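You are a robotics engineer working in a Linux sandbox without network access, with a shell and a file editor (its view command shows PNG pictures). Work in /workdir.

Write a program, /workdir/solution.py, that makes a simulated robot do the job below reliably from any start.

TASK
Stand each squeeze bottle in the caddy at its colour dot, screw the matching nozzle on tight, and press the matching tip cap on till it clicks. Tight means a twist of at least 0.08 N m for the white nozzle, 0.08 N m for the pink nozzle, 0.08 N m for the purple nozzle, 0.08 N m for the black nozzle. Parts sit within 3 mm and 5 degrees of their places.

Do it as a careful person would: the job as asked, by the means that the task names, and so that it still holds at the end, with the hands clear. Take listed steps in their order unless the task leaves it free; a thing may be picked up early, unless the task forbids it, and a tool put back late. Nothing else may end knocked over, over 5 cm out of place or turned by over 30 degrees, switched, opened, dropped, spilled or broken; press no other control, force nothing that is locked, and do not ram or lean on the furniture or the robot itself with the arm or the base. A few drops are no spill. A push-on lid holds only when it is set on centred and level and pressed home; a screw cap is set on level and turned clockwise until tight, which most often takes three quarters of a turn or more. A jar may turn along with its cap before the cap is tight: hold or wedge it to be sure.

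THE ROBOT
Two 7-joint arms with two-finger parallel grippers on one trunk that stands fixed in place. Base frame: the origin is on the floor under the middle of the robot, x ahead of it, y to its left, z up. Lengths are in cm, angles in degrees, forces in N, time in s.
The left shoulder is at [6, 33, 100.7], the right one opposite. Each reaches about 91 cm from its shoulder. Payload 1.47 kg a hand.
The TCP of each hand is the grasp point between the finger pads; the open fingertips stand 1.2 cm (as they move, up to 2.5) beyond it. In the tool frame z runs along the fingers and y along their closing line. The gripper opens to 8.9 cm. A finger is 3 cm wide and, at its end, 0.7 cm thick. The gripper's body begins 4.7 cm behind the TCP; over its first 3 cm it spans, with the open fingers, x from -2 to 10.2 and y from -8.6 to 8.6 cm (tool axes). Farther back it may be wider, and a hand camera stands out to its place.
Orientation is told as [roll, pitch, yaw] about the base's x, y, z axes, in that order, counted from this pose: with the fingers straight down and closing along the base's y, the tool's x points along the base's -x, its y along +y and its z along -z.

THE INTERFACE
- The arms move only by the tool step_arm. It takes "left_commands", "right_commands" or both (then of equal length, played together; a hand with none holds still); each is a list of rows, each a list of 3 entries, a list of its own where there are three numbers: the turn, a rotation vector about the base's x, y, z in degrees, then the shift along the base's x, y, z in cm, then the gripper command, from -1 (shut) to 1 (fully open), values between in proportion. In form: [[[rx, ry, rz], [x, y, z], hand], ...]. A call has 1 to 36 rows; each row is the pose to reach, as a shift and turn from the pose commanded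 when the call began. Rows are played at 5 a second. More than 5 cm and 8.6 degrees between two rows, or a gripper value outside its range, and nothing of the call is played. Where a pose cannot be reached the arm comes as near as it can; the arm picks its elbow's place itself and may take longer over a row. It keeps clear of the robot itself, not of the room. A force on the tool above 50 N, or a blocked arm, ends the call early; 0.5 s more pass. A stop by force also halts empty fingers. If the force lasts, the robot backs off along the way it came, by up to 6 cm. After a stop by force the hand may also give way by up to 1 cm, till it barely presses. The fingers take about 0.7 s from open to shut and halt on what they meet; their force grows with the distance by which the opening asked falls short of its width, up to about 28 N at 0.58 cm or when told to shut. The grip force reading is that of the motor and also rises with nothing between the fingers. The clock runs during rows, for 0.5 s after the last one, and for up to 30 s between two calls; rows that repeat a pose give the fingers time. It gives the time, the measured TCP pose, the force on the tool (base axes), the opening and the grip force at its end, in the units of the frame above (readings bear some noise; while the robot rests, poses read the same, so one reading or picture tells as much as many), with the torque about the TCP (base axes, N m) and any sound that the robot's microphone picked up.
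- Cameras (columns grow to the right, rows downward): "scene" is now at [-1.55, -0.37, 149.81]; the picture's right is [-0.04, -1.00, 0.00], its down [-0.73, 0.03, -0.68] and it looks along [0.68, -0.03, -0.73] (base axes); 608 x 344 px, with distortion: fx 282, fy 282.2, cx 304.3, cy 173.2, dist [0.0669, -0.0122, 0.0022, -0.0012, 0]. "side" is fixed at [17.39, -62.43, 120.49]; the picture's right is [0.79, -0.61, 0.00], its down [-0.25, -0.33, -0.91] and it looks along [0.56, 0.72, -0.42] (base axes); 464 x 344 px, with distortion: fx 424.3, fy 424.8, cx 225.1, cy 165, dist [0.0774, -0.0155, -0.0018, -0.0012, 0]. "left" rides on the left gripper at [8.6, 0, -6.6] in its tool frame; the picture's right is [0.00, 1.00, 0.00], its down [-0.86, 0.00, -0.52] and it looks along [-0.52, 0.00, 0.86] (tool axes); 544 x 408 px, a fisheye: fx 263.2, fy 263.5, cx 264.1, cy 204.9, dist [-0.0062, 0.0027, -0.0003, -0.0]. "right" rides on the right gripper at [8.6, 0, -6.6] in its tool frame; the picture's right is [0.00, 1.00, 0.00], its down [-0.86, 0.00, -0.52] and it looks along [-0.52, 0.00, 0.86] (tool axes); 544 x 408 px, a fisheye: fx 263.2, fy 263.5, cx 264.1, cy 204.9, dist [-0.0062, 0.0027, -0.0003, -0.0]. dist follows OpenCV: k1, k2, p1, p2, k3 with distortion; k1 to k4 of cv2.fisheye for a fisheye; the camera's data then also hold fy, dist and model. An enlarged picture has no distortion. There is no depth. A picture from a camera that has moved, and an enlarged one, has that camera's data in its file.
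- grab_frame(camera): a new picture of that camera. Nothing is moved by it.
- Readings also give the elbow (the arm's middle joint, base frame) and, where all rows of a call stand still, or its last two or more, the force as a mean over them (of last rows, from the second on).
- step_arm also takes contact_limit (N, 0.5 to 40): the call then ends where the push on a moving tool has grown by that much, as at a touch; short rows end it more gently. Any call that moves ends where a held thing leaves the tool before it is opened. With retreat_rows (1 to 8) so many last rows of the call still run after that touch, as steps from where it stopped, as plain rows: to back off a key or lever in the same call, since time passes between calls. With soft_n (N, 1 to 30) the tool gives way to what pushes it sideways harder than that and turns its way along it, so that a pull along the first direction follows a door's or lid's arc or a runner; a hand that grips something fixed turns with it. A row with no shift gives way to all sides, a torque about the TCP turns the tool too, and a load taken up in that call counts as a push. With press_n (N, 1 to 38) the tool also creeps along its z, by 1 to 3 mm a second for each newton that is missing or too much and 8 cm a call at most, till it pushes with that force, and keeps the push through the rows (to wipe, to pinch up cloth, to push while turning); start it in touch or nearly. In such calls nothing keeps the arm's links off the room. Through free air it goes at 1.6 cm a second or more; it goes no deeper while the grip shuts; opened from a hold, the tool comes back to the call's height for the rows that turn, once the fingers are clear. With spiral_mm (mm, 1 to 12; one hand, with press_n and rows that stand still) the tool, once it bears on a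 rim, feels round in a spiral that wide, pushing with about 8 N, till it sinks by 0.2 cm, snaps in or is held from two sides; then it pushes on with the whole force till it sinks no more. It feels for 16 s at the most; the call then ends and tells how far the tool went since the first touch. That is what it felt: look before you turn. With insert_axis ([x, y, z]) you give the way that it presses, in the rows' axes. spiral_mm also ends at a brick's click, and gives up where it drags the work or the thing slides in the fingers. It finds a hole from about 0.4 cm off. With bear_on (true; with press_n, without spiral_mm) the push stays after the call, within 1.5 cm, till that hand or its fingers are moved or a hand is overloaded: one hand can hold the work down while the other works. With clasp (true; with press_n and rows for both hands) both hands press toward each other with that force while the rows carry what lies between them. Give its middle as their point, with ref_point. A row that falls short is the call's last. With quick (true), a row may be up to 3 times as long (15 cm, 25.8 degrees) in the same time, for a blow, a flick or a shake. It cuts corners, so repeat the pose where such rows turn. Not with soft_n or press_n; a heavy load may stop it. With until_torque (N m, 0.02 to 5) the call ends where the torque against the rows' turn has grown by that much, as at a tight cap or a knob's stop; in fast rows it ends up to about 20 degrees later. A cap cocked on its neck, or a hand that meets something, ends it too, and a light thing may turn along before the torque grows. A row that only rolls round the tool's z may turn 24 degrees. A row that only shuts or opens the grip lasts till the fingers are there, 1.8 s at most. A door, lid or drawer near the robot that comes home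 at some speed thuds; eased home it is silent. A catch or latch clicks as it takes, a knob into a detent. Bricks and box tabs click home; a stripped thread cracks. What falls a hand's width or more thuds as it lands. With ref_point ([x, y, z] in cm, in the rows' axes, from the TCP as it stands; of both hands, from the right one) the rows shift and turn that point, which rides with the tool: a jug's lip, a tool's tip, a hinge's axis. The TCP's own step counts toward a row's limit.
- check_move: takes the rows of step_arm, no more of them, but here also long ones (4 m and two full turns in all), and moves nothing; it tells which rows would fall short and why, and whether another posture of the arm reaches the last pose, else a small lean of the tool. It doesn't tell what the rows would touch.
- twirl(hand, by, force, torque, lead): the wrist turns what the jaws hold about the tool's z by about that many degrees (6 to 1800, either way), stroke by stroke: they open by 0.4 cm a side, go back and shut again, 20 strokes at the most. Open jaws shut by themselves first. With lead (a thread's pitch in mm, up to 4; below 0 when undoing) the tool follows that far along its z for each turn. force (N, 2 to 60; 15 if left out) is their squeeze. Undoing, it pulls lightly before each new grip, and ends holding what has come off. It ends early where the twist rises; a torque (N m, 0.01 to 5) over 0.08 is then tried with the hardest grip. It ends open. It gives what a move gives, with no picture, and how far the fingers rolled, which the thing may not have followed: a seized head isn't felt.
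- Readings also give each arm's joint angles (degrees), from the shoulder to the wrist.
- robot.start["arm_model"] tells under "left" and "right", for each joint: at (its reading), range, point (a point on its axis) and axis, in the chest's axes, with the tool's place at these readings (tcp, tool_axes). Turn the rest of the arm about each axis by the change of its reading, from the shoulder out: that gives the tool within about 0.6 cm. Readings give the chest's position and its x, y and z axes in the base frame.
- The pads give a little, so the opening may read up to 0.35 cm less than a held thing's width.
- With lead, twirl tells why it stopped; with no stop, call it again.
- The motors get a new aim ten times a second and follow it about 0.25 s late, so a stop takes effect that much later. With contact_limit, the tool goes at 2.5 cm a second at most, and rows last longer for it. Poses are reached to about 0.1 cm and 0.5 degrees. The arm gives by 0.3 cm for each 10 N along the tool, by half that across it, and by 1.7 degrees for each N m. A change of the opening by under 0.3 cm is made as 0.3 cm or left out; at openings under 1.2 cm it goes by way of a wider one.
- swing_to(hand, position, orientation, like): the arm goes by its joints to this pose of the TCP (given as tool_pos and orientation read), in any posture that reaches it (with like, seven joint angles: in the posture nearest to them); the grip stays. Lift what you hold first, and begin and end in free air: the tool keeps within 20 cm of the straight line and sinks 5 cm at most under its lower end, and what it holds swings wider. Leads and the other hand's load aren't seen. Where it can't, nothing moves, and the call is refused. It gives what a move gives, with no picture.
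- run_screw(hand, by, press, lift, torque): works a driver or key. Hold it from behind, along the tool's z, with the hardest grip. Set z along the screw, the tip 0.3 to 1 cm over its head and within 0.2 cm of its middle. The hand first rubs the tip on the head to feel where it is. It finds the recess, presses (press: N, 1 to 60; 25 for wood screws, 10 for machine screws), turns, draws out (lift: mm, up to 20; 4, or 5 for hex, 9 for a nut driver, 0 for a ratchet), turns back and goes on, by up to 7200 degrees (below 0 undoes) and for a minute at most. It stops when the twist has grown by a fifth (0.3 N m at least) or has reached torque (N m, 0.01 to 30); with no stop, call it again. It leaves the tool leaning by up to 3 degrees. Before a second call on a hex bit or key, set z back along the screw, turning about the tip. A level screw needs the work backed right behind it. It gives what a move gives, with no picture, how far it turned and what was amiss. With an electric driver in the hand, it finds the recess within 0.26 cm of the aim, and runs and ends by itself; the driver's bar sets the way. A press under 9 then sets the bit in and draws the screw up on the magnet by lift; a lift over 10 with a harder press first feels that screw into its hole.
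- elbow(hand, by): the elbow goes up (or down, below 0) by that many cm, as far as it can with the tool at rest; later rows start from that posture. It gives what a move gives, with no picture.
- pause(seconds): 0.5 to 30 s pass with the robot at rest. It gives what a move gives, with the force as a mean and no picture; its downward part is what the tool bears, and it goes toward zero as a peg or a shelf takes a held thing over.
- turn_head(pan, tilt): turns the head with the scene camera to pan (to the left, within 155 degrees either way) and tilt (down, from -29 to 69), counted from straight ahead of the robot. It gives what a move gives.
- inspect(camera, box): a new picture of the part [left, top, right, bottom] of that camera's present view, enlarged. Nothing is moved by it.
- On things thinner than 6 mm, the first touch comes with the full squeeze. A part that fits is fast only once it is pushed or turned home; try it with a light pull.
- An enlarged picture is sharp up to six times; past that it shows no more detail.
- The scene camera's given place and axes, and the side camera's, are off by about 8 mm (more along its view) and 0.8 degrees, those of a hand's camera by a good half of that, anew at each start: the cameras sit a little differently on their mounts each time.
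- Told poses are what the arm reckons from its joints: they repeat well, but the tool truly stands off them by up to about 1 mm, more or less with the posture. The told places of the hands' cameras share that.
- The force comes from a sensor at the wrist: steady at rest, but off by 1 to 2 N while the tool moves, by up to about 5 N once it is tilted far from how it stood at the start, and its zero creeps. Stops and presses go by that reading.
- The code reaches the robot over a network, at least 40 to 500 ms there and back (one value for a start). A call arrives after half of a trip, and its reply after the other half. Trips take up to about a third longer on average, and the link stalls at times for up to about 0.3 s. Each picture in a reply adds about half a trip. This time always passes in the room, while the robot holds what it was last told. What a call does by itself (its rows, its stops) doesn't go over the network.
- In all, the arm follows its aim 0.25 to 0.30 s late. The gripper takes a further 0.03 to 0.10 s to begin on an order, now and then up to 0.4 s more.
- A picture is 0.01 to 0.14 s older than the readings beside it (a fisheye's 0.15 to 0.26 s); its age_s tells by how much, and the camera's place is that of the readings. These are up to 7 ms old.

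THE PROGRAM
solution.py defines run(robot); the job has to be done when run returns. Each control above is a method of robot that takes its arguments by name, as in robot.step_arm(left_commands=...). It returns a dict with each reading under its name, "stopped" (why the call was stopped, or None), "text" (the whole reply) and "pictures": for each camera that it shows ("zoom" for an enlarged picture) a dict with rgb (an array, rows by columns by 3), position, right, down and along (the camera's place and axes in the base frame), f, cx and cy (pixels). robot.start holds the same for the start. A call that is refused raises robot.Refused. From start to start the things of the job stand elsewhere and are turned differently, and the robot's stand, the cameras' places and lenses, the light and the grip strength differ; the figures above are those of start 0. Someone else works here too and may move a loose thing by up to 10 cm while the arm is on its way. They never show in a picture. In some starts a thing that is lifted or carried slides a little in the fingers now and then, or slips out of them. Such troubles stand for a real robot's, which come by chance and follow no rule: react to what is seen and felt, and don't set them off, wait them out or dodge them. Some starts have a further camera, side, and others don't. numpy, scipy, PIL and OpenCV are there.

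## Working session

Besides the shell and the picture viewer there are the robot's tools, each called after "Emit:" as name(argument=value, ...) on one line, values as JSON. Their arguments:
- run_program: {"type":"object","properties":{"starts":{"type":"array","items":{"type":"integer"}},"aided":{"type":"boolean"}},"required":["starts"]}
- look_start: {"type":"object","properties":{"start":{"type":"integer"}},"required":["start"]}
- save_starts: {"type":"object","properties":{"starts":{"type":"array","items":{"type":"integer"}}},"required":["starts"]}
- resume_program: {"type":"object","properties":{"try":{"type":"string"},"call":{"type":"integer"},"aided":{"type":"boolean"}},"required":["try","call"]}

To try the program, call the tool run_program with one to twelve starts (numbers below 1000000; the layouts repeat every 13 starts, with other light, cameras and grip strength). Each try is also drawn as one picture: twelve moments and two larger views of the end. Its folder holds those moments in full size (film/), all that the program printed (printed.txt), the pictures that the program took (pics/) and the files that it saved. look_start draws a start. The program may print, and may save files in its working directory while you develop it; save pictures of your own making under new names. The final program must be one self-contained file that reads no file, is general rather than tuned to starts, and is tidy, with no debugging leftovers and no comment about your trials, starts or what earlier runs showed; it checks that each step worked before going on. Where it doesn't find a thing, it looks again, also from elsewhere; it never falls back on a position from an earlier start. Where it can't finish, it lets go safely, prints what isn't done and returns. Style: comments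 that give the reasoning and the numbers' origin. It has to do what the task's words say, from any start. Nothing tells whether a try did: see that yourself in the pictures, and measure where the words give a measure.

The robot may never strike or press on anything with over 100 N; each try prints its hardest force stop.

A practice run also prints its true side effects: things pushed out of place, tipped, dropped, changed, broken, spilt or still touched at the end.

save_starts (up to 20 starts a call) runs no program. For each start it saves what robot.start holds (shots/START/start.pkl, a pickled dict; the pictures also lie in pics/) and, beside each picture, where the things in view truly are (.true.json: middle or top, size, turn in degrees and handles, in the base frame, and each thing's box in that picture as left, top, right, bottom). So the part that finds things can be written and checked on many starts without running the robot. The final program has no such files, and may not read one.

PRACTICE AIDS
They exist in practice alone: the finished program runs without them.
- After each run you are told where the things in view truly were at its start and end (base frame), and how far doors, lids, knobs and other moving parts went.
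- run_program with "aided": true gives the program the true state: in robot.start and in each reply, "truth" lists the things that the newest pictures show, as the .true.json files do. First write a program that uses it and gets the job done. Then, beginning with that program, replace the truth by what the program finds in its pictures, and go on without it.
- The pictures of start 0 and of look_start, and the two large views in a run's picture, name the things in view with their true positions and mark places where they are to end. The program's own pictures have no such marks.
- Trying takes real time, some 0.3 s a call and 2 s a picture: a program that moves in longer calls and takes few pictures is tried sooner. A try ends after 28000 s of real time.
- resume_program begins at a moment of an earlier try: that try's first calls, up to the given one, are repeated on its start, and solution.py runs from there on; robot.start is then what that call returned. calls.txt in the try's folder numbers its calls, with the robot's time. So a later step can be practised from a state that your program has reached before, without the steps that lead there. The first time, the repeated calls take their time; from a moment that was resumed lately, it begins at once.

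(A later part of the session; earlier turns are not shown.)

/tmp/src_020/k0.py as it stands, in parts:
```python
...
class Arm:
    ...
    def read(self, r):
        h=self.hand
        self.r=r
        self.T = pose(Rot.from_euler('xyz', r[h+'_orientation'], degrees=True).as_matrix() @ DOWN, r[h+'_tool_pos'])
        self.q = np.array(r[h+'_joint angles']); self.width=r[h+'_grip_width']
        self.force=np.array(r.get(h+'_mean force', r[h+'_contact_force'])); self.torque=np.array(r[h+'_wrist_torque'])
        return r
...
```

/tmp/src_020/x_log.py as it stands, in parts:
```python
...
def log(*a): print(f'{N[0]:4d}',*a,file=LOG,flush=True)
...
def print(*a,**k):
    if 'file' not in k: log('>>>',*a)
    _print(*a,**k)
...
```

Emit:
run_program(starts=[128,129,130,131,132,133,134,135,136,137,139,140], aided=true)

```text
start 128: the program ran to its end; ended at 1427 s after 747 calls; force stops 0; side effects: none; picture: runs/020_start128/film.png
truly, at the start (base frame, cm): bottle caddy middle [76.9, 4.3, 75.6], turned -99.0 degrees; white squeeze bottle middle [59.9, -5.1, 77.8], turned -175.0 degrees; pink squeeze bottle middle [75.1, 24.2, 77.8], turned 101.0 degrees; purple squeeze bottle middle [73.0, -14.1, 77.8], turned -156.0 degrees; black squeeze bottle middle [67.9, 26.5, 77.8], turned 160.0 degrees; white nozzle middle [65.5, 3.0, 75.3], turned -69.0 degrees; white tip cap middle [53.9, -0.2, 74.7], turned 105.0 degrees; pink nozzle middle [67.1, -9.1, 75.3], turned -87.0 degrees; pink tip cap middle [57.5, 18.2, 74.8], turned -177.0 degrees; purple nozzle middle [55.3, 10.6, 75.7], turned 150.0 degrees; purple tip cap middle [61.1, 5.5, 74.7], turned -119.0 degrees; black nozzle middle [61.9, 14.7, 75.3], turned 117.0 degrees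; black tip cap middle [59.8, 1.0, 74.7], turned -138.0 degrees; green dosing cup middle [54.2, -19.8, 76.0], turned 180.0 degrees; green dosing cup middle [54.2, -26.4, 76.0], turned 180.0 degrees; green dosing cup middle [54.2, -33.0, 76.0], turned 180.0 degrees
truly, at the end (base frame, cm): bottle caddy middle [76.9, 4.3, 75.6], turned -99.0 degrees; white squeeze bottle middle [79.1, 13.1, 78.6], turned 169.0 degrees; pink squeeze bottle middle [78.1, 7.1, 78.6], turned 80.0 degrees; purple squeeze bottle middle [77.2, 1.2, 78.6], turned 171.0 degrees; black squeeze bottle middle [76.2, -4.7, 78.6], turned 79.0 degrees; white nozzle middle [79.1, 13.1, 83.0], turned 20.0 degrees; white tip cap middle [79.1, 13.1, 84.5], turned -173.0 degrees; pink nozzle middle [78.1, 7.1, 83.0], turned -11.0 degrees; pink tip cap middle [78.1, 7.1, 84.5], turned 145.0 degrees; purple nozzle middle [77.2, 1.2, 83.0], turned -55.0 degrees; purple tip cap middle [77.2, 1.2, 84.5], turned -77.0 degrees; black nozzle middle [76.2, -4.7, 83.0], turned -27.0 degrees; black tip cap middle [76.2, -4.7, 84.5], turned 170.0 degrees; label card middle [62.0, 53.0, 91.1], turned -90.0 degrees; green dosing cup middle [54.2, -46.2, 76.0], turned 180.0 degrees; green dosing cup middle [54.2, -39.6, 76.0], turned 180.0 degrees
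purple bottle: in place
white bottle: in place
pink bottle: in place
black bottle: in place
purple nozzle: in place
purple nozzle: turned by 910 degrees, to a twist of 0.22 N m
white nozzle: in place
white nozzle: turned by 909 degrees, to a twist of 0.28 N m
pink nozzle: in place
pink nozzle: turned by 920 degrees, to a twist of 0.29 N m
black nozzle: in place
black nozzle: turned by 909 degrees, to a twist of 0.24 N m
pink tip cap: in place
white tip cap: in place
trouble: the jaws shut to 0.00 cm, which is not a tip cap's width
purple tip cap: in place
black tip cap: in place
white: done
pink: done
purple: done
black: done
747 calls, 936s real, cpu 76s

start 129: the program ran to its end; ended at 1120 s after 721 calls; force stops 0; side effects: none; picture: runs/020_start129/film.png
truly, at the start (base frame, cm): bottle caddy middle [78.0, 5.9, 75.6], turned -96.0 degrees; white squeeze bottle middle [74.2, -10.7, 77.8], turned 171.0 degrees; pink squeeze bottle middle [65.2, 24.2, 77.8], turned 3.0 degrees; purple squeeze bottle middle [66.6, -17.1, 77.8], turned -112.0 degrees; black squeeze bottle middle [57.6, 11.3, 77.8], turned 79.0 degrees; white nozzle middle [65.6, -5.3, 75.3], turned -102.0 degrees; white tip cap middle [58.8, -7.4, 74.7], turned 52.0 degrees; pink nozzle middle [58.1, -2.0, 75.3], turned -73.0 degrees; pink tip cap middle [51.9, 10.4, 74.7], turned 53.0 degrees; purple nozzle middle [67.5, 12.4, 75.7], turned -144.0 degrees; purple tip cap middle [54.4, -10.2, 74.7], turned 63.0 degrees; black nozzle middle [64.0, 4.3, 75.3], turned 10.0 degrees; black tip cap middle [50.8, 6.8, 74.7], turned 57.0 degrees; green dosing cup middle [54.2, -24.8, 76.0], turned 180.0 degrees; label card middle [62.0, 48.0, 91.1], turned -90.0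 degrees; green dosing cup middle [54.2, -31.4, 76.0], turned 180.0 degrees
truly, at the end (base frame, cm): bottle caddy middle [78.0, 5.9, 75.6], turned -96.0 degrees; white squeeze bottle middle [79.6, 14.8, 78.6], turned 172.0 degrees; pink squeeze bottle middle [79.0, 8.8, 78.6], turned -98.0 degrees; purple squeeze bottle middle [78.4, 2.8, 78.6], turned -98.0 degrees; black squeeze bottle middle [77.8, -3.2, 78.6], turned 83.0 degrees; white nozzle middle [79.6, 14.8, 83.0], turned 8.0 degrees; white tip cap middle [79.6, 14.8, 84.5], turned -155.0 degrees; pink nozzle middle [79.0, 8.8, 83.0], turned 6.0 degrees; pink tip cap middle [79.0, 8.8, 84.5], turned -156.0 degrees; purple nozzle middle [78.4, 2.8, 83.0], turned 13.0 degrees; purple tip cap middle [78.4, 2.8, 84.5], turned -170.0 degrees; black nozzle middle [77.8, -3.2, 83.0], turned -23.0 degrees; black tip cap middle [77.8, -3.2, 84.5], turned 173.0 degrees; label card middle [62.0, 48.0, 91.1], turned -90.0 degrees; green dosing cup middle [54.2, -51.2, 76.0], turned 180.0 degrees; green dosing cup middle [54.2, -44.6, 76.0], turned 180.0 degrees
truly, parts that move: top sink unit drawer slides from 0 (shut) to 475 (open) mm: 0 at the start, 0 to 0 on the way, 0 at the end
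purple bottle: in place
black bottle: in place
white bottle: in place
pink bottle: in place
purple nozzle: in place
purple nozzle: turned by 907 degrees, to a twist of 0.31 N m
pink nozzle: in place
pink nozzle: turned by 905 degrees, to a twist of 0.40 N m
white nozzle: in place
white nozzle: turned by 910 degrees, to a twist of 0.28 N m
black nozzle: in place
black nozzle: turned by 910 degrees, to a twist of 0.26 N m
purple tip cap: in place
black tip cap: in place
pink tip cap: in place
white tip cap: in place
white: done
pink: done
purple: done
black: done
721 calls, 780s real, cpu 68s

start 130: the program ran to its end; ended at 1274 s after 818 calls; force stops 0; side effects: none; picture: runs/020_start130/film.png
truly, at the start (base frame, cm): bottle caddy middle [80.0, 0.0, 75.6], turned -82.0 degrees; white squeeze bottle middle [70.5, -9.7, 77.8], turned -172.0 degrees; pink squeeze bottle middle [70.6, -2.0, 77.8], turned -103.0 degrees; purple squeeze bottle middle [61.8, -23.6, 77.8], turned -7.0 degrees; black squeeze bottle middle [53.5, 14.8, 77.8], turned 90.0 degrees; white nozzle middle [71.0, -15.1, 75.7], turned 179.0 degrees; white tip cap middle [59.2, -6.5, 74.7], turned 108.0 degrees; pink nozzle middle [60.0, -11.7, 75.3], turned -81.0 degrees; pink tip cap middle [62.4, 1.7, 74.7], turned 167.0 degrees; purple nozzle middle [71.2, 17.2, 75.3], turned 170.0 degrees; purple tip cap middle [49.0, -23.2, 74.7], turned -96.0 degrees; black nozzle middle [62.6, 10.5, 75.3], turned 48.0 degrees; black tip cap middle [50.4, -8.1, 74.7], turned -90.0 degrees; green dosing cup middle [54.2, -29.8, 76.0], turned 180.0 degrees; label card middle [62.0, 43.0, 91.1], turned -90.0 degrees; green dosing cup middle [54.2, -36.4, 76.0], turned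 180.0 degrees
truly, at the end (base frame, cm): bottle caddy middle [79.9, 0.0, 75.6], turned -82.0 degrees; white squeeze bottle middle [79.4, 9.0, 78.6], turned -174.0 degrees; pink squeeze bottle middle [80.3, 3.0, 78.6], turned -83.0 degrees; purple squeeze bottle middle [81.1, -2.9, 78.6], turned 7.0 degrees; black squeeze bottle middle [81.9, -8.9, 78.6], turned 97.0 degrees; white nozzle middle [79.4, 9.0, 83.0], turned 20.0 degrees; white tip cap middle [79.4, 9.0, 84.5], turned -173.0 degrees; pink nozzle middle [80.3, 3.0, 83.0], turned 22.0 degrees; pink tip cap middle [80.3, 3.0, 84.5], turned 172.0 degrees; purple nozzle middle [81.1, -2.9, 83.0], turned -10.0 degrees; purple tip cap middle [81.1, -2.9, 84.5], turned 172.0 degrees; black nozzle middle [81.9, -8.9, 83.0], turned -98.0 degrees; black tip cap middle [81.9, -8.9, 84.5], turned 157.0 degrees; label card middle [62.0, 43.0, 91.1], turned -90.0 degrees; green dosing cup middle [54.2, -49.6, 76.0], turned 180.0 degrees; green dosing cup middle [54.2, -43.0, 76.0], turned 180.0 degrees
truly, parts that move: top sink unit drawer slides from 0 (shut) to 475 (open) mm: 0 at the start, 0 to 0 on the way, 0 at the end
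pink bottle: in place
purple bottle: in place
white bottle: in place
black bottle: in place
trouble: the black nozzle is not where it was
pink nozzle: in place
pink nozzle: turned by 909 degrees, to a twist of 0.27 N m
black nozzle: in place
black nozzle: turned by 910 degrees, to a twist of 0.29 N m
purple nozzle: in place
purple nozzle: turned by 911 degrees, to a twist of 0.23 N m
trouble: the white nozzle is not where it was
trouble: the white nozzle is not where it was
white nozzle: in place
white nozzle: turned by 908 degrees, to a twist of 0.39 N m
black tip cap: in place
white tip cap: in place
purple tip cap: in place
pink tip cap: in place
white: done
pink: done
purple: done
black: done
818 calls, 899s real, cpu 81s

start 131: the program ran to its end; ended at 1175 s after 777 calls; force stops 0; side effects: none; picture: runs/020_start131/film.png
truly, at the start (base frame, cm): bottle caddy middle [79.2, 10.0, 75.6], turned -87.0 degrees; white squeeze bottle middle [56.7, -8.3, 77.8], turned 100.0 degrees; pink squeeze bottle middle [68.8, 25.6, 77.8], turned 0.0 degrees; purple squeeze bottle middle [67.5, -7.9, 77.8], turned 105.0 degrees; black squeeze bottle middle [53.9, 25.8, 77.8], turned 36.0 degrees; white nozzle middle [69.8, 2.8, 75.3], turned -133.0 degrees; white tip cap middle [59.1, 28.6, 74.7], turned 97.0 degrees; pink nozzle middle [59.5, 2.1, 75.3], turned -177.0 degrees; pink tip cap middle [59.7, 7.8, 74.7], turned -106.0 degrees; purple nozzle middle [66.4, 18.1, 75.3], turned 153.0 degrees; purple tip cap middle [54.8, -2.1, 74.7], turned 36.0 degrees; black nozzle middle [70.6, 10.3, 75.3], turned -60.0 degrees; black tip cap middle [57.3, 12.2, 74.7], turned -98.0 degrees; label card middle [62.0, 58.0, 91.1], turned -90.0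 degrees; green dosing cup middle [54.2, -14.8, 76.0], turned -180.0 degrees; green dosing cup middle [54.2, -21.4, 76.0], turned -180.0 degrees
truly, at the end (base frame, cm): bottle caddy middle [79.2, 10.1, 75.6], turned -87.0 degrees; white squeeze bottle middle [79.5, 19.1, 78.6], turned 90.0 degrees; pink squeeze bottle middle [79.8, 13.1, 78.6], turned 2.0 degrees; purple squeeze bottle middle [80.1, 7.1, 78.6], turned 91.0 degrees; black squeeze bottle middle [80.4, 1.1, 78.6], turned 1.0 degrees; white nozzle middle [79.5, 19.1, 83.0], turned 16.0 degrees; white tip cap middle [79.5, 19.1, 84.5], turned -165.0 degrees; pink nozzle middle [79.8, 13.1, 83.0], turned 16.0 degrees; pink tip cap middle [79.8, 13.1, 84.5], turned -177.0 degrees; purple nozzle middle [80.1, 7.1, 83.0], turned -7.0 degrees; purple tip cap middle [80.1, 7.1, 84.5], turned -162.0 degrees; black nozzle middle [80.4, 1.1, 83.0], turned 1.0 degrees; black tip cap middle [80.4, 1.1, 84.5], turned -178.0 degrees; label card middle [62.0, 58.0, 91.1], turned -90.0 degrees; green dosing cup middle [54.2, -41.2, 76.0], turned -180.0 degrees; green dosing cup middle [54.2, -34.6, 76.0], turned -180.0 degrees
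truly, parts that move: top sink unit drawer slides from 0 (shut) to 475 (open) mm: 0 at the start, 0 to 0 on the way, 0 at the end
black bottle: in place
white bottle: in place
purple bottle: in place
pink bottle: in place
black nozzle: in place
black nozzle: turned by 905 degrees, to a twist of 0.39 N m
pink nozzle: in place
pink nozzle: turned by 939 degrees, to a twist of 0.27 N m
purple nozzle: in place
purple nozzle: turned by 909 degrees, to a twist of 0.24 N m
white nozzle: in place
white nozzle: turned by 906 degrees, to a twist of 0.43 N m
purple tip cap: in place
black tip cap: in place
pink tip cap: in place
white tip cap: moved to where it can be taken
white tip cap: in place
white: done
pink: done
purple: done
black: done
777 calls, 844s real, cpu 64s

start 132: the program ran to its end; ended at 1176 s after 760 calls; force stops 0; side effects: none; picture: runs/020_start132/film.png
truly, at the start (base frame, cm): bottle caddy middle [78.8, 9.7, 75.6], turned -86.0 degrees; white squeeze bottle middle [55.6, -3.1, 77.8], turned -63.0 degrees; pink squeeze bottle middle [77.2, 32.7, 77.8], turned -156.0 degrees; purple squeeze bottle middle [67.5, -0.3, 77.8], turned 13.0 degrees; black squeeze bottle middle [70.7, 34.3, 77.8], turned -16.0 degrees; white nozzle middle [70.7, 16.3, 75.3], turned 86.0 degrees; white tip cap middle [63.0, 15.2, 74.7], turned -4.0 degrees; pink nozzle middle [63.1, 5.2, 75.3], turned -90.0 degrees; pink tip cap middle [56.0, 20.8, 74.7], turned -3.0 degrees; purple nozzle middle [65.9, 26.2, 75.3], turned -170.0 degrees; purple tip cap middle [51.9, 12.0, 74.7], turned 56.0 degrees; black nozzle middle [70.0, 8.3, 75.3], turned 16.0 degrees; black tip cap middle [52.9, 6.7, 74.7], turned -161.0 degrees; green dosing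 cup middle [54.2, -14.8, 76.0], turned -180.0 degrees; green dosing cup middle [54.2, -21.4, 76.0], turned -180.0 degrees; green dosing cup middle [54.2, -28.0, 76.0], turned -180.0 degrees
truly, at the end (base frame, cm): bottle caddy middle [78.8, 9.7, 75.6], turned -86.0 degrees; white squeeze bottle middle [79.0, 18.7, 78.6], turned -89.0 degrees; pink squeeze bottle middle [79.4, 12.7, 78.6], turned -178.0 degrees; purple squeeze bottle middle [79.8, 6.8, 78.6], turned 3.0 degrees; black squeeze bottle middle [80.2, 0.8, 78.6], turned -87.0 degrees; white nozzle middle [79.0, 18.7, 83.0], turned 1.0 degrees; white tip cap middle [79.0, 18.7, 84.5], turned -146.0 degrees; pink nozzle middle [79.4, 12.7, 83.0], turned 18.0 degrees; pink tip cap middle [79.4, 12.7, 84.5], turned -160.0 degrees; purple nozzle middle [79.8, 6.8, 83.0], turned 3.0 degrees; purple tip cap middle [79.8, 6.8, 84.5], turned -159.0 degrees; black nozzle middle [80.2, 0.8, 83.0], turned -11.0 degrees; black tip cap middle [80.2, 0.8, 84.5], turned -175.0 degrees; label card middle [62.0, 58.0, 91.1], turned -90.0 degrees; green dosing cup middle [54.2, -41.2, 76.0], turned -180.0 degrees; green dosing cup middle [54.2, -34.6, 76.0], turned -180.0 degrees
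truly, parts that move: top sink unit drawer slides from 0 (shut) to 475 (open) mm: 0 at the start, 0 to 0 on the way, 0 at the end
purple bottle: in place
black bottle: in place
white bottle: in place
pink bottle: in place
pink nozzle: in place
pink nozzle: turned by 907 degrees, to a twist of 0.33 N m
purple nozzle: in place
purple nozzle: turned by 908 degrees, to a twist of 0.34 N m
white nozzle: in place
white nozzle: turned by 905 degrees, to a twist of 0.26 N m
black nozzle: in place
black nozzle: turned by 920 degrees, to a twist of 0.21 N m
purple tip cap: in place
white tip cap: in place
black tip cap: in place
pink tip cap: in place
white: done
pink: done
purple: done
black: done
760 calls, 867s real, cpu 65s

start 133: the program ran to its end; ended at 1450 s after 779 calls; force stops 0; side effects: none; picture: runs/020_start133/film.png
truly, at the start (base frame, cm): bottle caddy middle [80.6, 17.7, 75.6], turned -86.0 degrees; white squeeze bottle middle [61.8, 8.8, 77.8], turned -176.0 degrees; pink squeeze bottle middle [73.7, 37.6, 77.8], turned -4.0 degrees; purple squeeze bottle middle [68.4, -1.9, 77.8], turned 67.0 degrees; black squeeze bottle middle [71.1, 24.0, 77.8], turned -92.0 degrees; white nozzle middle [71.3, 18.2, 75.7], turned 174.0 degrees; white tip cap middle [60.0, 23.7, 74.7], turned 22.0 degrees; pink nozzle middle [64.7, 16.6, 75.3], turned 68.0 degrees; pink tip cap middle [57.2, 37.2, 74.7], turned -140.0 degrees; purple nozzle middle [60.3, 30.0, 75.3], turned 1.0 degrees; purple tip cap middle [65.7, 4.2, 74.7], turned -86.0 degrees; black nozzle middle [55.4, 22.2, 75.3], turned 88.0 degrees; black tip cap middle [58.3, 3.4, 74.8], turned 173.0 degrees; green dosing cup middle [54.2, -9.8, 76.0], turned -180.0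 degrees; green dosing cup middle [54.2, -16.4, 76.0], turned -180.0 degrees; green dosing cup middle [54.2, -23.0, 76.0], turned -180.0 degrees
truly, at the end (base frame, cm): bottle caddy middle [80.6, 17.7, 75.6], turned -86.0 degrees; white squeeze bottle middle [80.8, 26.7, 78.6], turned -178.0 degrees; pink squeeze bottle middle [81.2, 20.7, 78.6], turned -87.0 degrees; purple squeeze bottle middle [81.5, 14.7, 78.6], turned 93.0 degrees; black squeeze bottle middle [81.9, 8.7, 78.6], turned -88.0 degrees; white nozzle middle [80.8, 26.7, 83.0], turned -18.0 degrees; white tip cap middle [80.8, 26.7, 84.5], turned -145.0 degrees; pink nozzle middle [81.2, 20.7, 83.0], turned 2.0 degrees; pink tip cap middle [81.2, 20.7, 84.5], turned -162.0 degrees; purple nozzle middle [81.5, 14.7, 83.0], turned -12.0 degrees; purple tip cap middle [81.5, 14.7, 84.5], turned -161.0 degrees; black nozzle middle [81.9, 8.7, 83.0], turned -13.0 degrees; black tip cap middle [81.9, 8.7, 84.5], turned 175.0 degrees; label card middle [62.0, 63.0, 91.1], turned -90.0 degrees; green dosing cup middle [54.2, -36.2, 76.0], turned -180.0 degrees; green dosing cup middle [54.2, -29.6, 76.0], turned -180.0 degrees
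truly, parts that move: top sink unit drawer slides from 0 (shut) to 475 (open) mm: 0 at the start, 0 to 0 on the way, 0 at the end
white bottle: in place
purple bottle: in place
black bottle: in place
trouble: no pink bottle is within reach
pink bottle: in place
white nozzle: in place
white nozzle: turned by 911 degrees, to a twist of 0.26 N m
pink nozzle: in place
pink nozzle: turned by 924 degrees, to a twist of 0.25 N m
purple nozzle: in place
purple nozzle: turned by 911 degrees, to a twist of 0.25 N m
trouble: no black nozzle is within reach
black nozzle: in place
black nozzle: turned by 908 degrees, to a twist of 0.42 N m
black tip cap: in place
white tip cap: in place
purple tip cap: in place
pink tip cap: in place
white: done
pink: done
purple: done
black: done
779 calls, 948s real, cpu 83s

start 134: the program ran to its end; ended at 1431 s after 768 calls; force stops 0; side effects: none; picture: runs/020_start134/film.png
truly, at the start (base frame, cm): bottle caddy middle [81.8, 4.4, 75.6], turned -91.0 degrees; white squeeze bottle middle [58.5, -18.1, 77.8], turned 128.0 degrees; pink squeeze bottle middle [70.8, 13.0, 77.8], turned -99.0 degrees; purple squeeze bottle middle [71.4, -16.5, 77.8], turned -40.0 degrees; black squeeze bottle middle [71.6, 21.5, 77.8], turned -7.0 degrees; white nozzle middle [73.9, -5.7, 75.3], turned 176.0 degrees; white tip cap middle [70.1, -1.6, 74.8], turned -159.0 degrees; pink nozzle middle [64.3, -7.0, 75.3], turned 4.0 degrees; pink tip cap middle [60.1, 9.8, 74.7], turned -23.0 degrees; purple nozzle middle [65.7, 17.2, 75.3], turned -94.0 degrees; purple tip cap middle [66.0, -0.3, 74.7], turned -18.0 degrees; black nozzle middle [71.3, 3.7, 75.3], turned -115.0 degrees; black tip cap middle [60.5, -11.5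, 74.7], turned -66.0 degrees; green dosing cup middle [59.2, -24.8, 76.0], turned -180.0 degrees; green dosing cup middle [59.2, -31.4, 76.0], turned -180.0 degrees; green dosing cup middle [59.2, -38.0, 76.0], turned -180.0 degrees
truly, at the end (base frame, cm): bottle caddy middle [81.8, 4.4, 75.6], turned -91.0 degrees; white squeeze bottle middle [82.8, 13.3, 78.6], turned 178.0 degrees; pink squeeze bottle middle [82.6, 7.3, 78.6], turned -92.0 degrees; purple squeeze bottle middle [82.5, 1.3, 78.6], turned -2.0 degrees; black squeeze bottle middle [82.4, -4.7, 78.6], turned -91.0 degrees; white nozzle middle [82.8, 13.3, 83.0], turned 4.0 degrees; white tip cap middle [82.8, 13.3, 84.5], turned -160.0 degrees; pink nozzle middle [82.6, 7.3, 83.0], turned -3.0 degrees; pink tip cap middle [82.6, 7.3, 84.5], turned -164.0 degrees; purple nozzle middle [82.5, 1.3, 83.0], turned 13.0 degrees; purple tip cap middle [82.5, 1.3, 84.5], turned -165.0 degrees; black nozzle middle [82.4, -4.7, 83.0], turned 8.0 degrees; black tip cap middle [82.4, -4.7, 84.5], turned 164.0 degrees; label card middle [67.0, 48.0, 91.1], turned -90.0 degrees; green dosing cup middle [59.2, -51.2, 76.0], turned -180.0 degrees; green dosing cup middle [59.2, -44.6, 76.0], turned -180.0 degrees
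truly, parts that move: top sink unit drawer slides from 0 (shut) to 475 (open) mm: 0 at the start, 0 to 0 on the way, 0 at the end
purple bottle: in place
pink bottle: in place
white bottle: in place
black bottle: in place
pink nozzle: in place
pink nozzle: turned by 912 degrees, to a twist of 0.38 N m
purple nozzle: in place
purple nozzle: turned by 913 degrees, to a twist of 0.26 N m
black nozzle: in place
black nozzle: turned by 911 degrees, to a twist of 0.27 N m
white nozzle: in place
white nozzle: turned by 910 degrees, to a twist of 0.19 N m
white tip cap: in place
purple tip cap: in place
pink tip cap: in place
black tip cap: in place
white: done
pink: done
purple: done
black: done
768 calls, 910s real, cpu 71s

start 135: the program ran to its end; ended at 1249 s after 763 calls; force stops 0; side effects: none; picture: runs/020_start135/film.png
truly, at the start (base frame, cm): bottle caddy middle [76.7, 5.0, 75.6], turned -86.0 degrees; white squeeze bottle middle [67.6, -4.3, 77.8], turned -92.0 degrees; pink squeeze bottle middle [76.5, 26.2, 77.8], turned 168.0 degrees; purple squeeze bottle middle [64.4, -14.1, 77.8], turned 17.0 degrees; black squeeze bottle middle [58.9, 25.4, 77.8], turned 154.0 degrees; white nozzle middle [59.8, 9.3, 75.7], turned 171.0 degrees; white tip cap middle [54.7, 5.9, 74.7], turned -25.0 degrees; pink nozzle middle [59.4, 3.4, 75.7], turned 170.0 degrees; pink tip cap middle [64.5, 22.8, 74.7], turned -149.0 degrees; purple nozzle middle [60.4, 15.8, 75.3], turned 83.0 degrees; purple tip cap middle [57.1, -3.7, 74.7], turned -52.0 degrees; black nozzle middle [67.9, 12.4, 75.3], turned 110.0 degrees; black tip cap middle [53.5, 2.1, 74.7], turned -1.0 degrees; green dosing cup middle [54.2, -19.8, 76.0], turned 180.0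 degrees; green dosing cup middle [54.2, -26.4, 76.0], turned 180.0 degrees; green dosing cup middle [54.2, -33.0, 76.0], turned 180.0 degrees
truly, at the end (base frame, cm): bottle caddy middle [76.7, 5.0, 75.6], turned -86.0 degrees; white squeeze bottle middle [76.7, 14.1, 78.6], turned -88.0 degrees; pink squeeze bottle middle [77.2, 8.0, 78.6], turned 92.0 degrees; purple squeeze bottle middle [77.6, 2.1, 78.6], turned 93.0 degrees; black squeeze bottle middle [78.1, -3.9, 78.6], turned 93.0 degrees; white nozzle middle [76.7, 14.1, 83.0], turned -7.0 degrees; white tip cap middle [76.7, 14.1, 84.5], turned -177.0 degrees; pink nozzle middle [77.2, 8.0, 83.0], turned -9.0 degrees; pink tip cap middle [77.2, 8.0, 84.5], turned -159.0 degrees; purple nozzle middle [77.6, 2.1, 83.0], turned -13.0 degrees; purple tip cap middle [77.6, 2.1, 84.5], turned -174.0 degrees; black nozzle middle [78.1, -3.9, 83.0], turned 2.0 degrees; black tip cap middle [78.1, -3.9, 84.5], turned -176.0 degrees; label card middle [62.0, 53.0, 91.1], turned -90.0 degrees; green dosing cup middle [54.2, -46.2, 76.0], turned 180.0 degrees; green dosing cup middle [54.2, -39.6, 76.0], turned 180.0 degrees
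truly, parts that move: top sink unit drawer slides from 0 (shut) to 475 (open) mm: 0 at the start, 0 to 0 on the way, 0 at the end
white bottle: in place
purple bottle: in place
black bottle: in place
pink bottle: in place
pink nozzle: in place
pink nozzle: turned by 909 degrees, to a twist of 0.20 N m
white nozzle: in place
white nozzle: turned by 907 degrees, to a twist of 0.32 N m
purple nozzle: in place
purple nozzle: turned by 909 degrees, to a twist of 0.44 N m
black nozzle: in place
black nozzle: turned by 910 degrees, to a twist of 0.27 N m
black tip cap: in place
purple tip cap: in place
pink tip cap: in place
trouble: the white tip cap points another way than it seemed
white tip cap: in place
white: done
pink: done
purple: done
black: done
763 calls, 893s real, cpu 71s

start 136: the program ran to its end; ended at 1311 s after 737 calls; force stops 0; side effects: none; picture: runs/020_start136/film.png
truly, at the start (base frame, cm): bottle caddy middle [77.3, -3.1, 75.6], turned -91.0 degrees; white squeeze bottle middle [66.7, -16.2, 77.8], turned -86.0 degrees; pink squeeze bottle middle [74.3, 14.9, 77.8], turned 104.0 degrees; purple squeeze bottle middle [76.3, -24.2, 77.8], turned -115.0 degrees; black squeeze bottle middle [62.6, 15.1, 77.8], turned 136.0 degrees; white nozzle middle [66.7, -8.7, 75.3], turned 156.0 degrees; white tip cap middle [57.4, -8.0, 74.7], turned -92.0 degrees; pink nozzle middle [62.0, -22.6, 75.3], turned -98.0 degrees; pink tip cap middle [60.2, 2.9, 74.7], turned -98.0 degrees; purple nozzle middle [61.5, 8.0, 75.3], turned -31.0 degrees; purple tip cap middle [51.2, -17.1, 74.7], turned -146.0 degrees; black nozzle middle [69.4, 2.5, 75.3], turned 50.0 degrees; black tip cap middle [54.0, 0.0, 74.7], turned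 -156.0 degrees; label card middle [62.0, 43.0, 91.1], turned -90.0 degrees; green dosing cup middle [54.2, -29.8, 76.0], turned 180.0 degrees; green dosing cup middle [54.2, -36.4, 76.0], turned 180.0 degrees
truly, at the end (base frame, cm): bottle caddy middle [77.4, -3.1, 75.6], turned -91.0 degrees; white squeeze bottle middle [78.3, 5.9, 78.6], turned -92.0 degrees; pink squeeze bottle middle [78.2, -0.1, 78.6], turned 88.0 degrees; purple squeeze bottle middle [78.1, -6.1, 78.6], turned -92.0 degrees; black squeeze bottle middle [77.9, -12.2, 78.6], turned 89.0 degrees; white nozzle middle [78.3, 5.9, 83.0], turned -11.0 degrees; white tip cap middle [78.3, 5.9, 84.5], turned 178.0 degrees; pink nozzle middle [78.2, -0.1, 83.0], turned 12.0 degrees; pink tip cap middle [78.2, -0.1, 84.5], turned 163.0 degrees; purple nozzle middle [78.1, -6.1, 83.0], turned 13.0 degrees; purple tip cap middle [78.1, -6.1, 84.5], turned 178.0 degrees; black nozzle middle [77.9, -12.2, 83.0], turned -2.0 degrees; black tip cap middle [77.9, -12.2, 84.5], turned -179.0 degrees; label card middle [62.0, 43.0, 91.1], turned -90.0 degrees; green dosing cup middle [54.2, -49.6, 76.0], turned 180.0 degrees; green dosing cup middle [54.2, -43.0, 76.0], turned 180.0 degrees
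truly, parts that move: top sink unit drawer slides from 0 (shut) to 475 (open) mm: 0 at the start, 0 to 0 on the way, 0 at the end
purple bottle: in place
pink bottle: in place
white bottle: in place
black bottle: in place
black nozzle: in place
black nozzle: turned by 908 degrees, to a twist of 0.18 N m
pink nozzle: in place
pink nozzle: turned by 913 degrees, to a twist of 0.24 N m
purple nozzle: in place
purple nozzle: turned by 912 degrees, to a twist of 0.33 N m
white nozzle: in place
white nozzle: turned by 910 degrees, to a twist of 0.29 N m
white tip cap: in place
pink tip cap: in place
purple tip cap: in place
black tip cap: in place
white: done
pink: done
purple: done
black: done
737 calls, 870s real, cpu 58s

start 137: the program ran to its end; ended at 1411 s after 779 calls; force stops 0; side effects: none; picture: runs/020_start137/film.png
truly, at the start (base frame, cm): bottle caddy middle [79.5, -3.2, 75.6], turned -97.0 degrees; white squeeze bottle middle [65.4, -15.5, 77.8], turned -82.0 degrees; pink squeeze bottle middle [67.3, 4.2, 77.8], turned 70.0 degrees; purple squeeze bottle middle [65.8, -23.5, 77.8], turned 158.0 degrees; black squeeze bottle middle [58.7, 16.9, 77.8], turned 153.0 degrees; white nozzle middle [69.5, -2.4, 75.3], turned -80.0 degrees; white tip cap middle [52.3, 2.6, 74.8], turned -171.0 degrees; pink nozzle middle [57.3, -17.7, 75.3], turned 98.0 degrees; pink tip cap middle [54.5, -2.1, 74.7], turned -163.0 degrees; purple nozzle middle [64.7, 11.2, 75.3], turned -96.0 degrees; purple tip cap middle [58.4, -1.1, 74.7], turned 136.0 degrees; black nozzle middle [61.6, -6.5, 75.3], turned 40.0 degrees; black tip cap middle [53.0, 6.6, 74.7], turned -98.0 degrees; green dosing cup middle [54.2, -29.8, 76.0], turned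 180.0 degrees; green dosing cup middle [54.2, -36.4, 76.0], turned 180.0 degrees; green dosing cup middle [54.2, -43.0, 76.0], turned 180.0 degrees
truly, at the end (base frame, cm): bottle caddy middle [79.5, -3.1, 75.6], turned -97.0 degrees; white squeeze bottle middle [81.4, 5.7, 78.6], turned -98.0 degrees; pink squeeze bottle middle [80.6, -0.3, 78.6], turned 80.0 degrees; purple squeeze bottle middle [79.8, -6.2, 78.6], turned 170.0 degrees; black squeeze bottle middle [79.1, -12.2, 78.6], turned 82.0 degrees; white nozzle middle [81.4, 5.7, 83.0], turned 7.0 degrees; white tip cap middle [81.4, 5.7, 84.5], turned -163.0 degrees; pink nozzle middle [80.6, -0.3, 83.0], turned -10.0 degrees; pink tip cap middle [80.6, -0.3, 84.5], turned 171.0 degrees; purple nozzle middle [79.8, -6.2, 83.0], turned -9.0 degrees; purple tip cap middle [79.8, -6.2, 84.5], turned 156.0 degrees; black nozzle middle [79.1, -12.2, 83.0], turned -23.0 degrees; black tip cap middle [79.1, -12.2, 84.5], turned 171.0 degrees; label card middle [62.0, 43.0, 91.1], turned -90.0 degrees; green dosing cup middle [54.2, -49.6, 76.0], turned 180.0 degrees; green dosing cup middle [54.2, -43.0, 76.0], turned 180.0 degrees
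truly, parts that move: top sink unit drawer slides from 0 (shut) to 475 (open) mm: 0 at the start, 0 to 0 on the way, 0 at the end
pink bottle: in place
purple bottle: in place
black bottle: in place
white bottle: in place
white nozzle: in place
white nozzle: turned by 910 degrees, to a twist of 0.27 N m
purple nozzle: in place
purple nozzle: turned by 908 degrees, to a twist of 0.33 N m
black nozzle: in place
black nozzle: turned by 916 degrees, to a twist of 0.30 N m
pink nozzle: in place
pink nozzle: turned by 905 degrees, to a twist of 0.28 N m
white tip cap: in place
black tip cap: in place
purple tip cap: in place
pink tip cap: in place
white: done
pink: done
purple: done
black: done
779 calls, 939s real, cpu 72s

start 139: the program ran to its end; ended at 1510 s after 787 calls; force stops 0; side effects: none; picture: runs/020_start139/film.png
truly, at the start (base frame, cm): bottle caddy middle [78.6, 5.9, 75.6], turned -97.0 degrees; white squeeze bottle middle [62.4, -14.9, 77.8], turned -105.0 degrees; pink squeeze bottle middle [73.4, 28.6, 77.8], turned 3.0 degrees; purple squeeze bottle middle [67.5, -7.4, 77.8], turned 11.0 degrees; black squeeze bottle middle [69.5, 12.9, 77.8], turned -176.0 degrees; white nozzle middle [67.8, -0.6, 75.3], turned -68.0 degrees; white tip cap middle [54.4, 10.7, 74.8], turned 153.0 degrees; pink nozzle middle [62.5, -0.3, 75.3], turned 74.0 degrees; pink tip cap middle [58.6, 27.7, 74.7], turned 40.0 degrees; purple nozzle middle [60.0, 16.3, 75.3], turned 146.0 degrees; purple tip cap middle [60.3, -7.6, 74.7], turned 121.0 degrees; black nozzle middle [61.0, 8.0, 75.3], turned -147.0 degrees; black tip cap middle [54.2, 7.4, 74.7], turned 167.0 degrees; green dosing cup middle [54.2, -19.8, 76.0], turned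 -180.0 degrees; green dosing cup middle [54.2, -26.4, 76.0], turned -180.0 degrees; green dosing cup middle [54.2, -33.0, 76.0], turned -180.0 degrees
truly, at the end (base frame, cm): bottle caddy middle [78.6, 5.9, 75.6], turned -97.0 degrees; white squeeze bottle middle [80.4, 14.7, 78.6], turned -98.0 degrees; pink squeeze bottle middle [79.7, 8.7, 78.6], turned -99.0 degrees; purple squeeze bottle middle [78.9, 2.8, 78.6], turned -9.0 degrees; black squeeze bottle middle [78.2, -3.2, 78.6], turned 171.0 degrees; white nozzle middle [80.4, 14.7, 83.0], turned -7.0 degrees; white tip cap middle [80.4, 14.7, 84.5], turned 115.0 degrees; pink nozzle middle [79.7, 8.7, 83.0], turned -8.0 degrees; pink tip cap middle [79.7, 8.7, 84.5], turned -145.0 degrees; purple nozzle middle [78.9, 2.8, 83.0], turned -11.0 degrees; purple tip cap middle [78.9, 2.8, 84.5], turned -149.0 degrees; black nozzle middle [78.2, -3.2, 83.0], turned -8.0 degrees; black tip cap middle [78.2, -3.2, 84.5], turned -173.0 degrees; label card middle [62.0, 53.0, 91.1], turned -90.0 degrees; green dosing cup middle [54.2, -46.2, 76.0], turned -180.0 degrees; green dosing cup middle [54.2, -39.6, 76.0], turned -180.0 degrees
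truly, parts that move: top sink unit drawer slides from 0 (shut) to 475 (open) mm: 0 at the start, 0 to 0 on the way, 0 at the end
black bottle: in place
purple bottle: in place
white bottle: in place
pink bottle: in place
white nozzle: in place
white nozzle: turned by 918 degrees, to a twist of 0.31 N m
black nozzle: in place
black nozzle: turned by 906 degrees, to a twist of 0.35 N m
pink nozzle: in place
pink nozzle: turned by 907 degrees, to a twist of 0.28 N m
purple nozzle: in place
purple nozzle: turned by 910 degrees, to a twist of 0.36 N m
white tip cap: in place
trouble: the purple tip cap is not where it was
purple tip cap: in place
black tip cap: in place
pink tip cap: moved to where it can be taken
pink tip cap: in place
white: done
pink: done
purple: done
black: done
787 calls, 988s real, cpu 85s

start 140: the program ran to its end; ended at 1250 s after 818 calls; force stops 0; side effects: none; picture: runs/020_start140/film.png
truly, at the start (base frame, cm): bottle caddy middle [76.9, 11.7, 75.6], turned -88.0 degrees; white squeeze bottle middle [55.0, -13.9, 77.8], turned 1.0 degrees; pink squeeze bottle middle [68.2, 25.9, 77.8], turned -50.0 degrees; purple squeeze bottle middle [70.2, -4.8, 77.8], turned 91.0 degrees; black squeeze bottle middle [55.9, 22.4, 77.8], turned -7.0 degrees; white nozzle middle [61.9, 5.4, 75.3], turned 67.0 degrees; white tip cap middle [57.0, 3.7, 74.7], turned 23.0 degrees; pink nozzle middle [62.6, -7.4, 75.3], turned -38.0 degrees; pink tip cap middle [53.4, 14.0, 74.7], turned 112.0 degrees; purple nozzle middle [62.7, 13.7, 75.3], turned 45.0 degrees; purple tip cap middle [65.5, -13.6, 74.7], turned -132.0 degrees; black nozzle middle [68.7, 13.7, 75.3], turned 179.0 degrees; black tip cap middle [50.9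, 0.6, 74.7], turned 128.0 degrees; green dosing cup middle [54.2, -19.8, 76.0], turned 180.0 degrees; green dosing cup middle [54.2, -26.4, 76.0], turned 180.0 degrees; label card middle [62.0, 53.0, 91.1], turned -90.0 degrees
truly, at the end (base frame, cm): bottle caddy middle [76.9, 11.7, 75.6], turned -88.0 degrees; white squeeze bottle middle [77.3, 20.8, 78.6], turned 91.0 degrees; pink squeeze bottle middle [77.5, 14.7, 78.6], turned -90.0 degrees; purple squeeze bottle middle [77.7, 8.7, 78.6], turned 92.0 degrees; black squeeze bottle middle [77.9, 2.8, 78.6], turned 0.0 degrees; white nozzle middle [77.3, 20.8, 83.0], turned 0.0 degrees; white tip cap middle [77.3, 20.8, 84.5], turned -162.0 degrees; pink nozzle middle [77.5, 14.7, 83.0], turned 0.0 degrees; pink tip cap middle [77.5, 14.7, 84.5], turned -135.0 degrees; purple nozzle middle [77.7, 8.7, 83.0], turned -14.0 degrees; purple tip cap middle [77.7, 8.7, 84.5], turned -180.0 degrees; black nozzle middle [77.9, 2.8, 83.0], turned -1.0 degrees; black tip cap middle [77.9, 2.8, 84.5], turned 167.0 degrees; label card middle [62.0, 53.0, 91.1], turned -90.0 degrees; green dosing cup middle [54.2, -46.2, 76.0], turned 180.0 degrees; green dosing cup middle [54.2, -39.6, 76.0], turned 180.0 degrees
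truly, parts that move: top sink unit drawer slides from 0 (shut) to 475 (open) mm: 0 at the start, 0 to 0 on the way, 0 at the end
purple bottle: in place
black bottle: in place
pink bottle: in place
white bottle: in place
purple nozzle: in place
purple nozzle: turned by 918 degrees, to a twist of 0.27 N m
white nozzle: in place
white nozzle: turned by 924 degrees, to a twist of 0.19 N m
pink nozzle: in place
pink nozzle: turned by 906 degrees, to a twist of 0.25 N m
black nozzle: moved to where it can be taken
black nozzle: in place
black nozzle: turned by 909 degrees, to a twist of 0.26 N m
trouble: the pink tip cap is not where it was
pink tip cap: in place
purple tip cap: in place
black tip cap: in place
trouble: the white tip cap points another way than it seemed
white tip cap: in place
white: done
pink: done
purple: done
black: done
818 calls, 902s real, cpu 78s
```

```bash
cd /workdir; cat > tr.py <<'E'
import sys,glob,re
for f in sorted(glob.glob(f'/workdir/runs/{sys.argv[1]}*/log.txt')):
    L=open(f).read().split('\n')
    for i,l in enumerate(L):
        if '>>> trouble' in l or 'not clearly' in l:
            print('##',f.split('/')[-2],l)
            b=[x for x in L[max(0,i-40):i] if ' fit ' in x or ' rec ' in x or '==' in x]
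            seen=set();out=[]
            for x in sorted(b[::-1],key=lambda x:(-int(x.split()[0]),-float(x.split()[5 if 'tip cap' in x[:45] else 4]) if ' fit ' in x else 0)):
                k=tuple(x.split()[:3])
                if k not in seen: seen.add(k); out.append(x)
            for x in out[:int(sys.argv[2])][::-1]: print('    ',re.sub(' +',' ',x)[:150])
E
python tr.py 020 3
```

```text
## 020_start128  655 >>> trouble: the jaws shut to 0.00 cm, which is not a tip cap's width
      639 == park
      639 fit find_caddy caddy 0.77 moved 0.04 0.1 bottle caddy err [ 0.5 -0.08 0.11] tilt 0.0/0 yaw -0.1
      649 fit close_look tip cap 0.89 moved 0.53 13.9 purple tip cap err [-0.18 -0.1 -0.01] tilt 90.0/90 yaw 0.2
## 020_start130  177 >>> trouble: the black nozzle is not where it was
      171 == pick nozzle black right
      171 fit find_caddy caddy 0.80 moved 0.32 0.3 bottle caddy err [0.37 0.03 0.21] tilt 0.0/0 yaw -0.1
      177 fit close_look nozzle 0.04 moved 0.35 1.3 black nozzle err [-0.36 -7.76 -0.01] tilt 90.0/90 yaw -37.7
## 020_start130  506 >>> trouble: the white nozzle is not where it was
      496 == park
      496 fit find_caddy caddy 0.88 moved 0.29 0.1 bottle caddy err [ 0.3 -0.03 0.21] tilt 0.0/0 yaw -0.1
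      506 fit close_look nozzle 0.15 moved 0.40 2.0 white nozzle err [ 0.63 -0.83 -0.67] tilt 120.0/0 yaw 37.3
## 020_start130  520 >>> trouble: the white nozzle is not where it was
      516 rec 516 white nozzle [ 71.18 -14.76 75.75] 0.73 white nozzle err [ 0.61 -0.42 -0.67] tilt 120.0/0 yaw 28.9
      516 == pick nozzle white right
      520 fit close_look nozzle 0.13 moved 0.30 1.8 white nozzle err [ 0.8 -0.64 -0.67] tilt 120.0/0 yaw 44.8
## 020_start133  171 >>> trouble: no pink bottle is within reach
      164 fit locate bottle 0.73 moved 0.09 0.2 black squeeze bottle err [0.02 0.03 0.22] tilt 0.0/0 yaw -0.6
      170 fit find_caddy caddy 0.88 moved 0.29 0.0 bottle caddy err [0.37 0.03 0.26] tilt 0.0/0 yaw -0.4
      171 rec 171 black tip cap [58.61 3.86 74.83] 0.87 black tip cap err [0.22 0.05 0.03] tilt 0.0/0 yaw 7.0
## 020_start133  516 >>> trouble: no black nozzle is within reach
      514 fit find_caddy caddy 0.88 moved 0.04 0.0 bottle caddy err [0.49 0.2 0.3 ] tilt 0.0/0 yaw -0.4
      515 rec 515 black tip cap [ 77.53 -41.8 74.83] 0.29 purple tip cap err [ 11.07 -45.32 -0.01] tilt 90.0/90 yaw -37.1
      516 rec 516 black tip cap [58.61 3.58 74.83] 0.83 black tip cap err [0.33 0.16 0.03] tilt 0.0/0 yaw 7.0
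## 020_start135  708 >>> trouble: the white tip cap points another way than it seemed
      697 == park
      697 fit find_caddy caddy 0.81 moved 0.17 0.1 bottle caddy err [0.33 0.07 0.15] tilt 0.0/0 yaw 0.5
      708 fit close_look tip cap 0.67 moved 0.27 4.6 white tip cap err [-0.04 0.02 -0.01] tilt 90.0/90 yaw -0.4
## 020_start139  629 >>> trouble: the purple tip cap is not where it was
      623 rec 623 black tip cap [54.49 7.29 74.83] 0.82 black tip cap err [ 0.24 -0.12 -0.01] tilt 90.0/90 yaw -0.5
      623 == pick tip cap purple left
      629 fit close_look tip cap 0.03 moved 0.10 0.0 purple tip cap err [-1.1 -6.25 0.23] tilt 180.0/90 yaw -21.0
## 020_start140  621 >>> trouble: the pink tip cap is not where it was
      615 == pick tip cap pink left
      615 fit find_caddy caddy 0.85 moved 0.04 0.1 bottle caddy err [ 0.15 -0.04 0.07] tilt 0.0/0 yaw -0.4
      621 fit close_look tip cap 0.03 moved 0.07 0.4 pink tip cap err [-1.96 -7.44 0.09] tilt 90.0/90 yaw 18.4
## 020_start140  761 >>> trouble: the white tip cap points another way than it seemed
      753 == pick tip cap white right
      753 fit find_caddy caddy 0.81 moved 0.05 0.0 bottle caddy err [0.3 0.28 0.07] tilt 0.0/0 yaw -0.3
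      761 fit close_look tip cap 0.59 moved 0.21 6.3 white tip cap err [ 0. -0.06 -0.01] tilt 90.0/90 yaw 0.7
```

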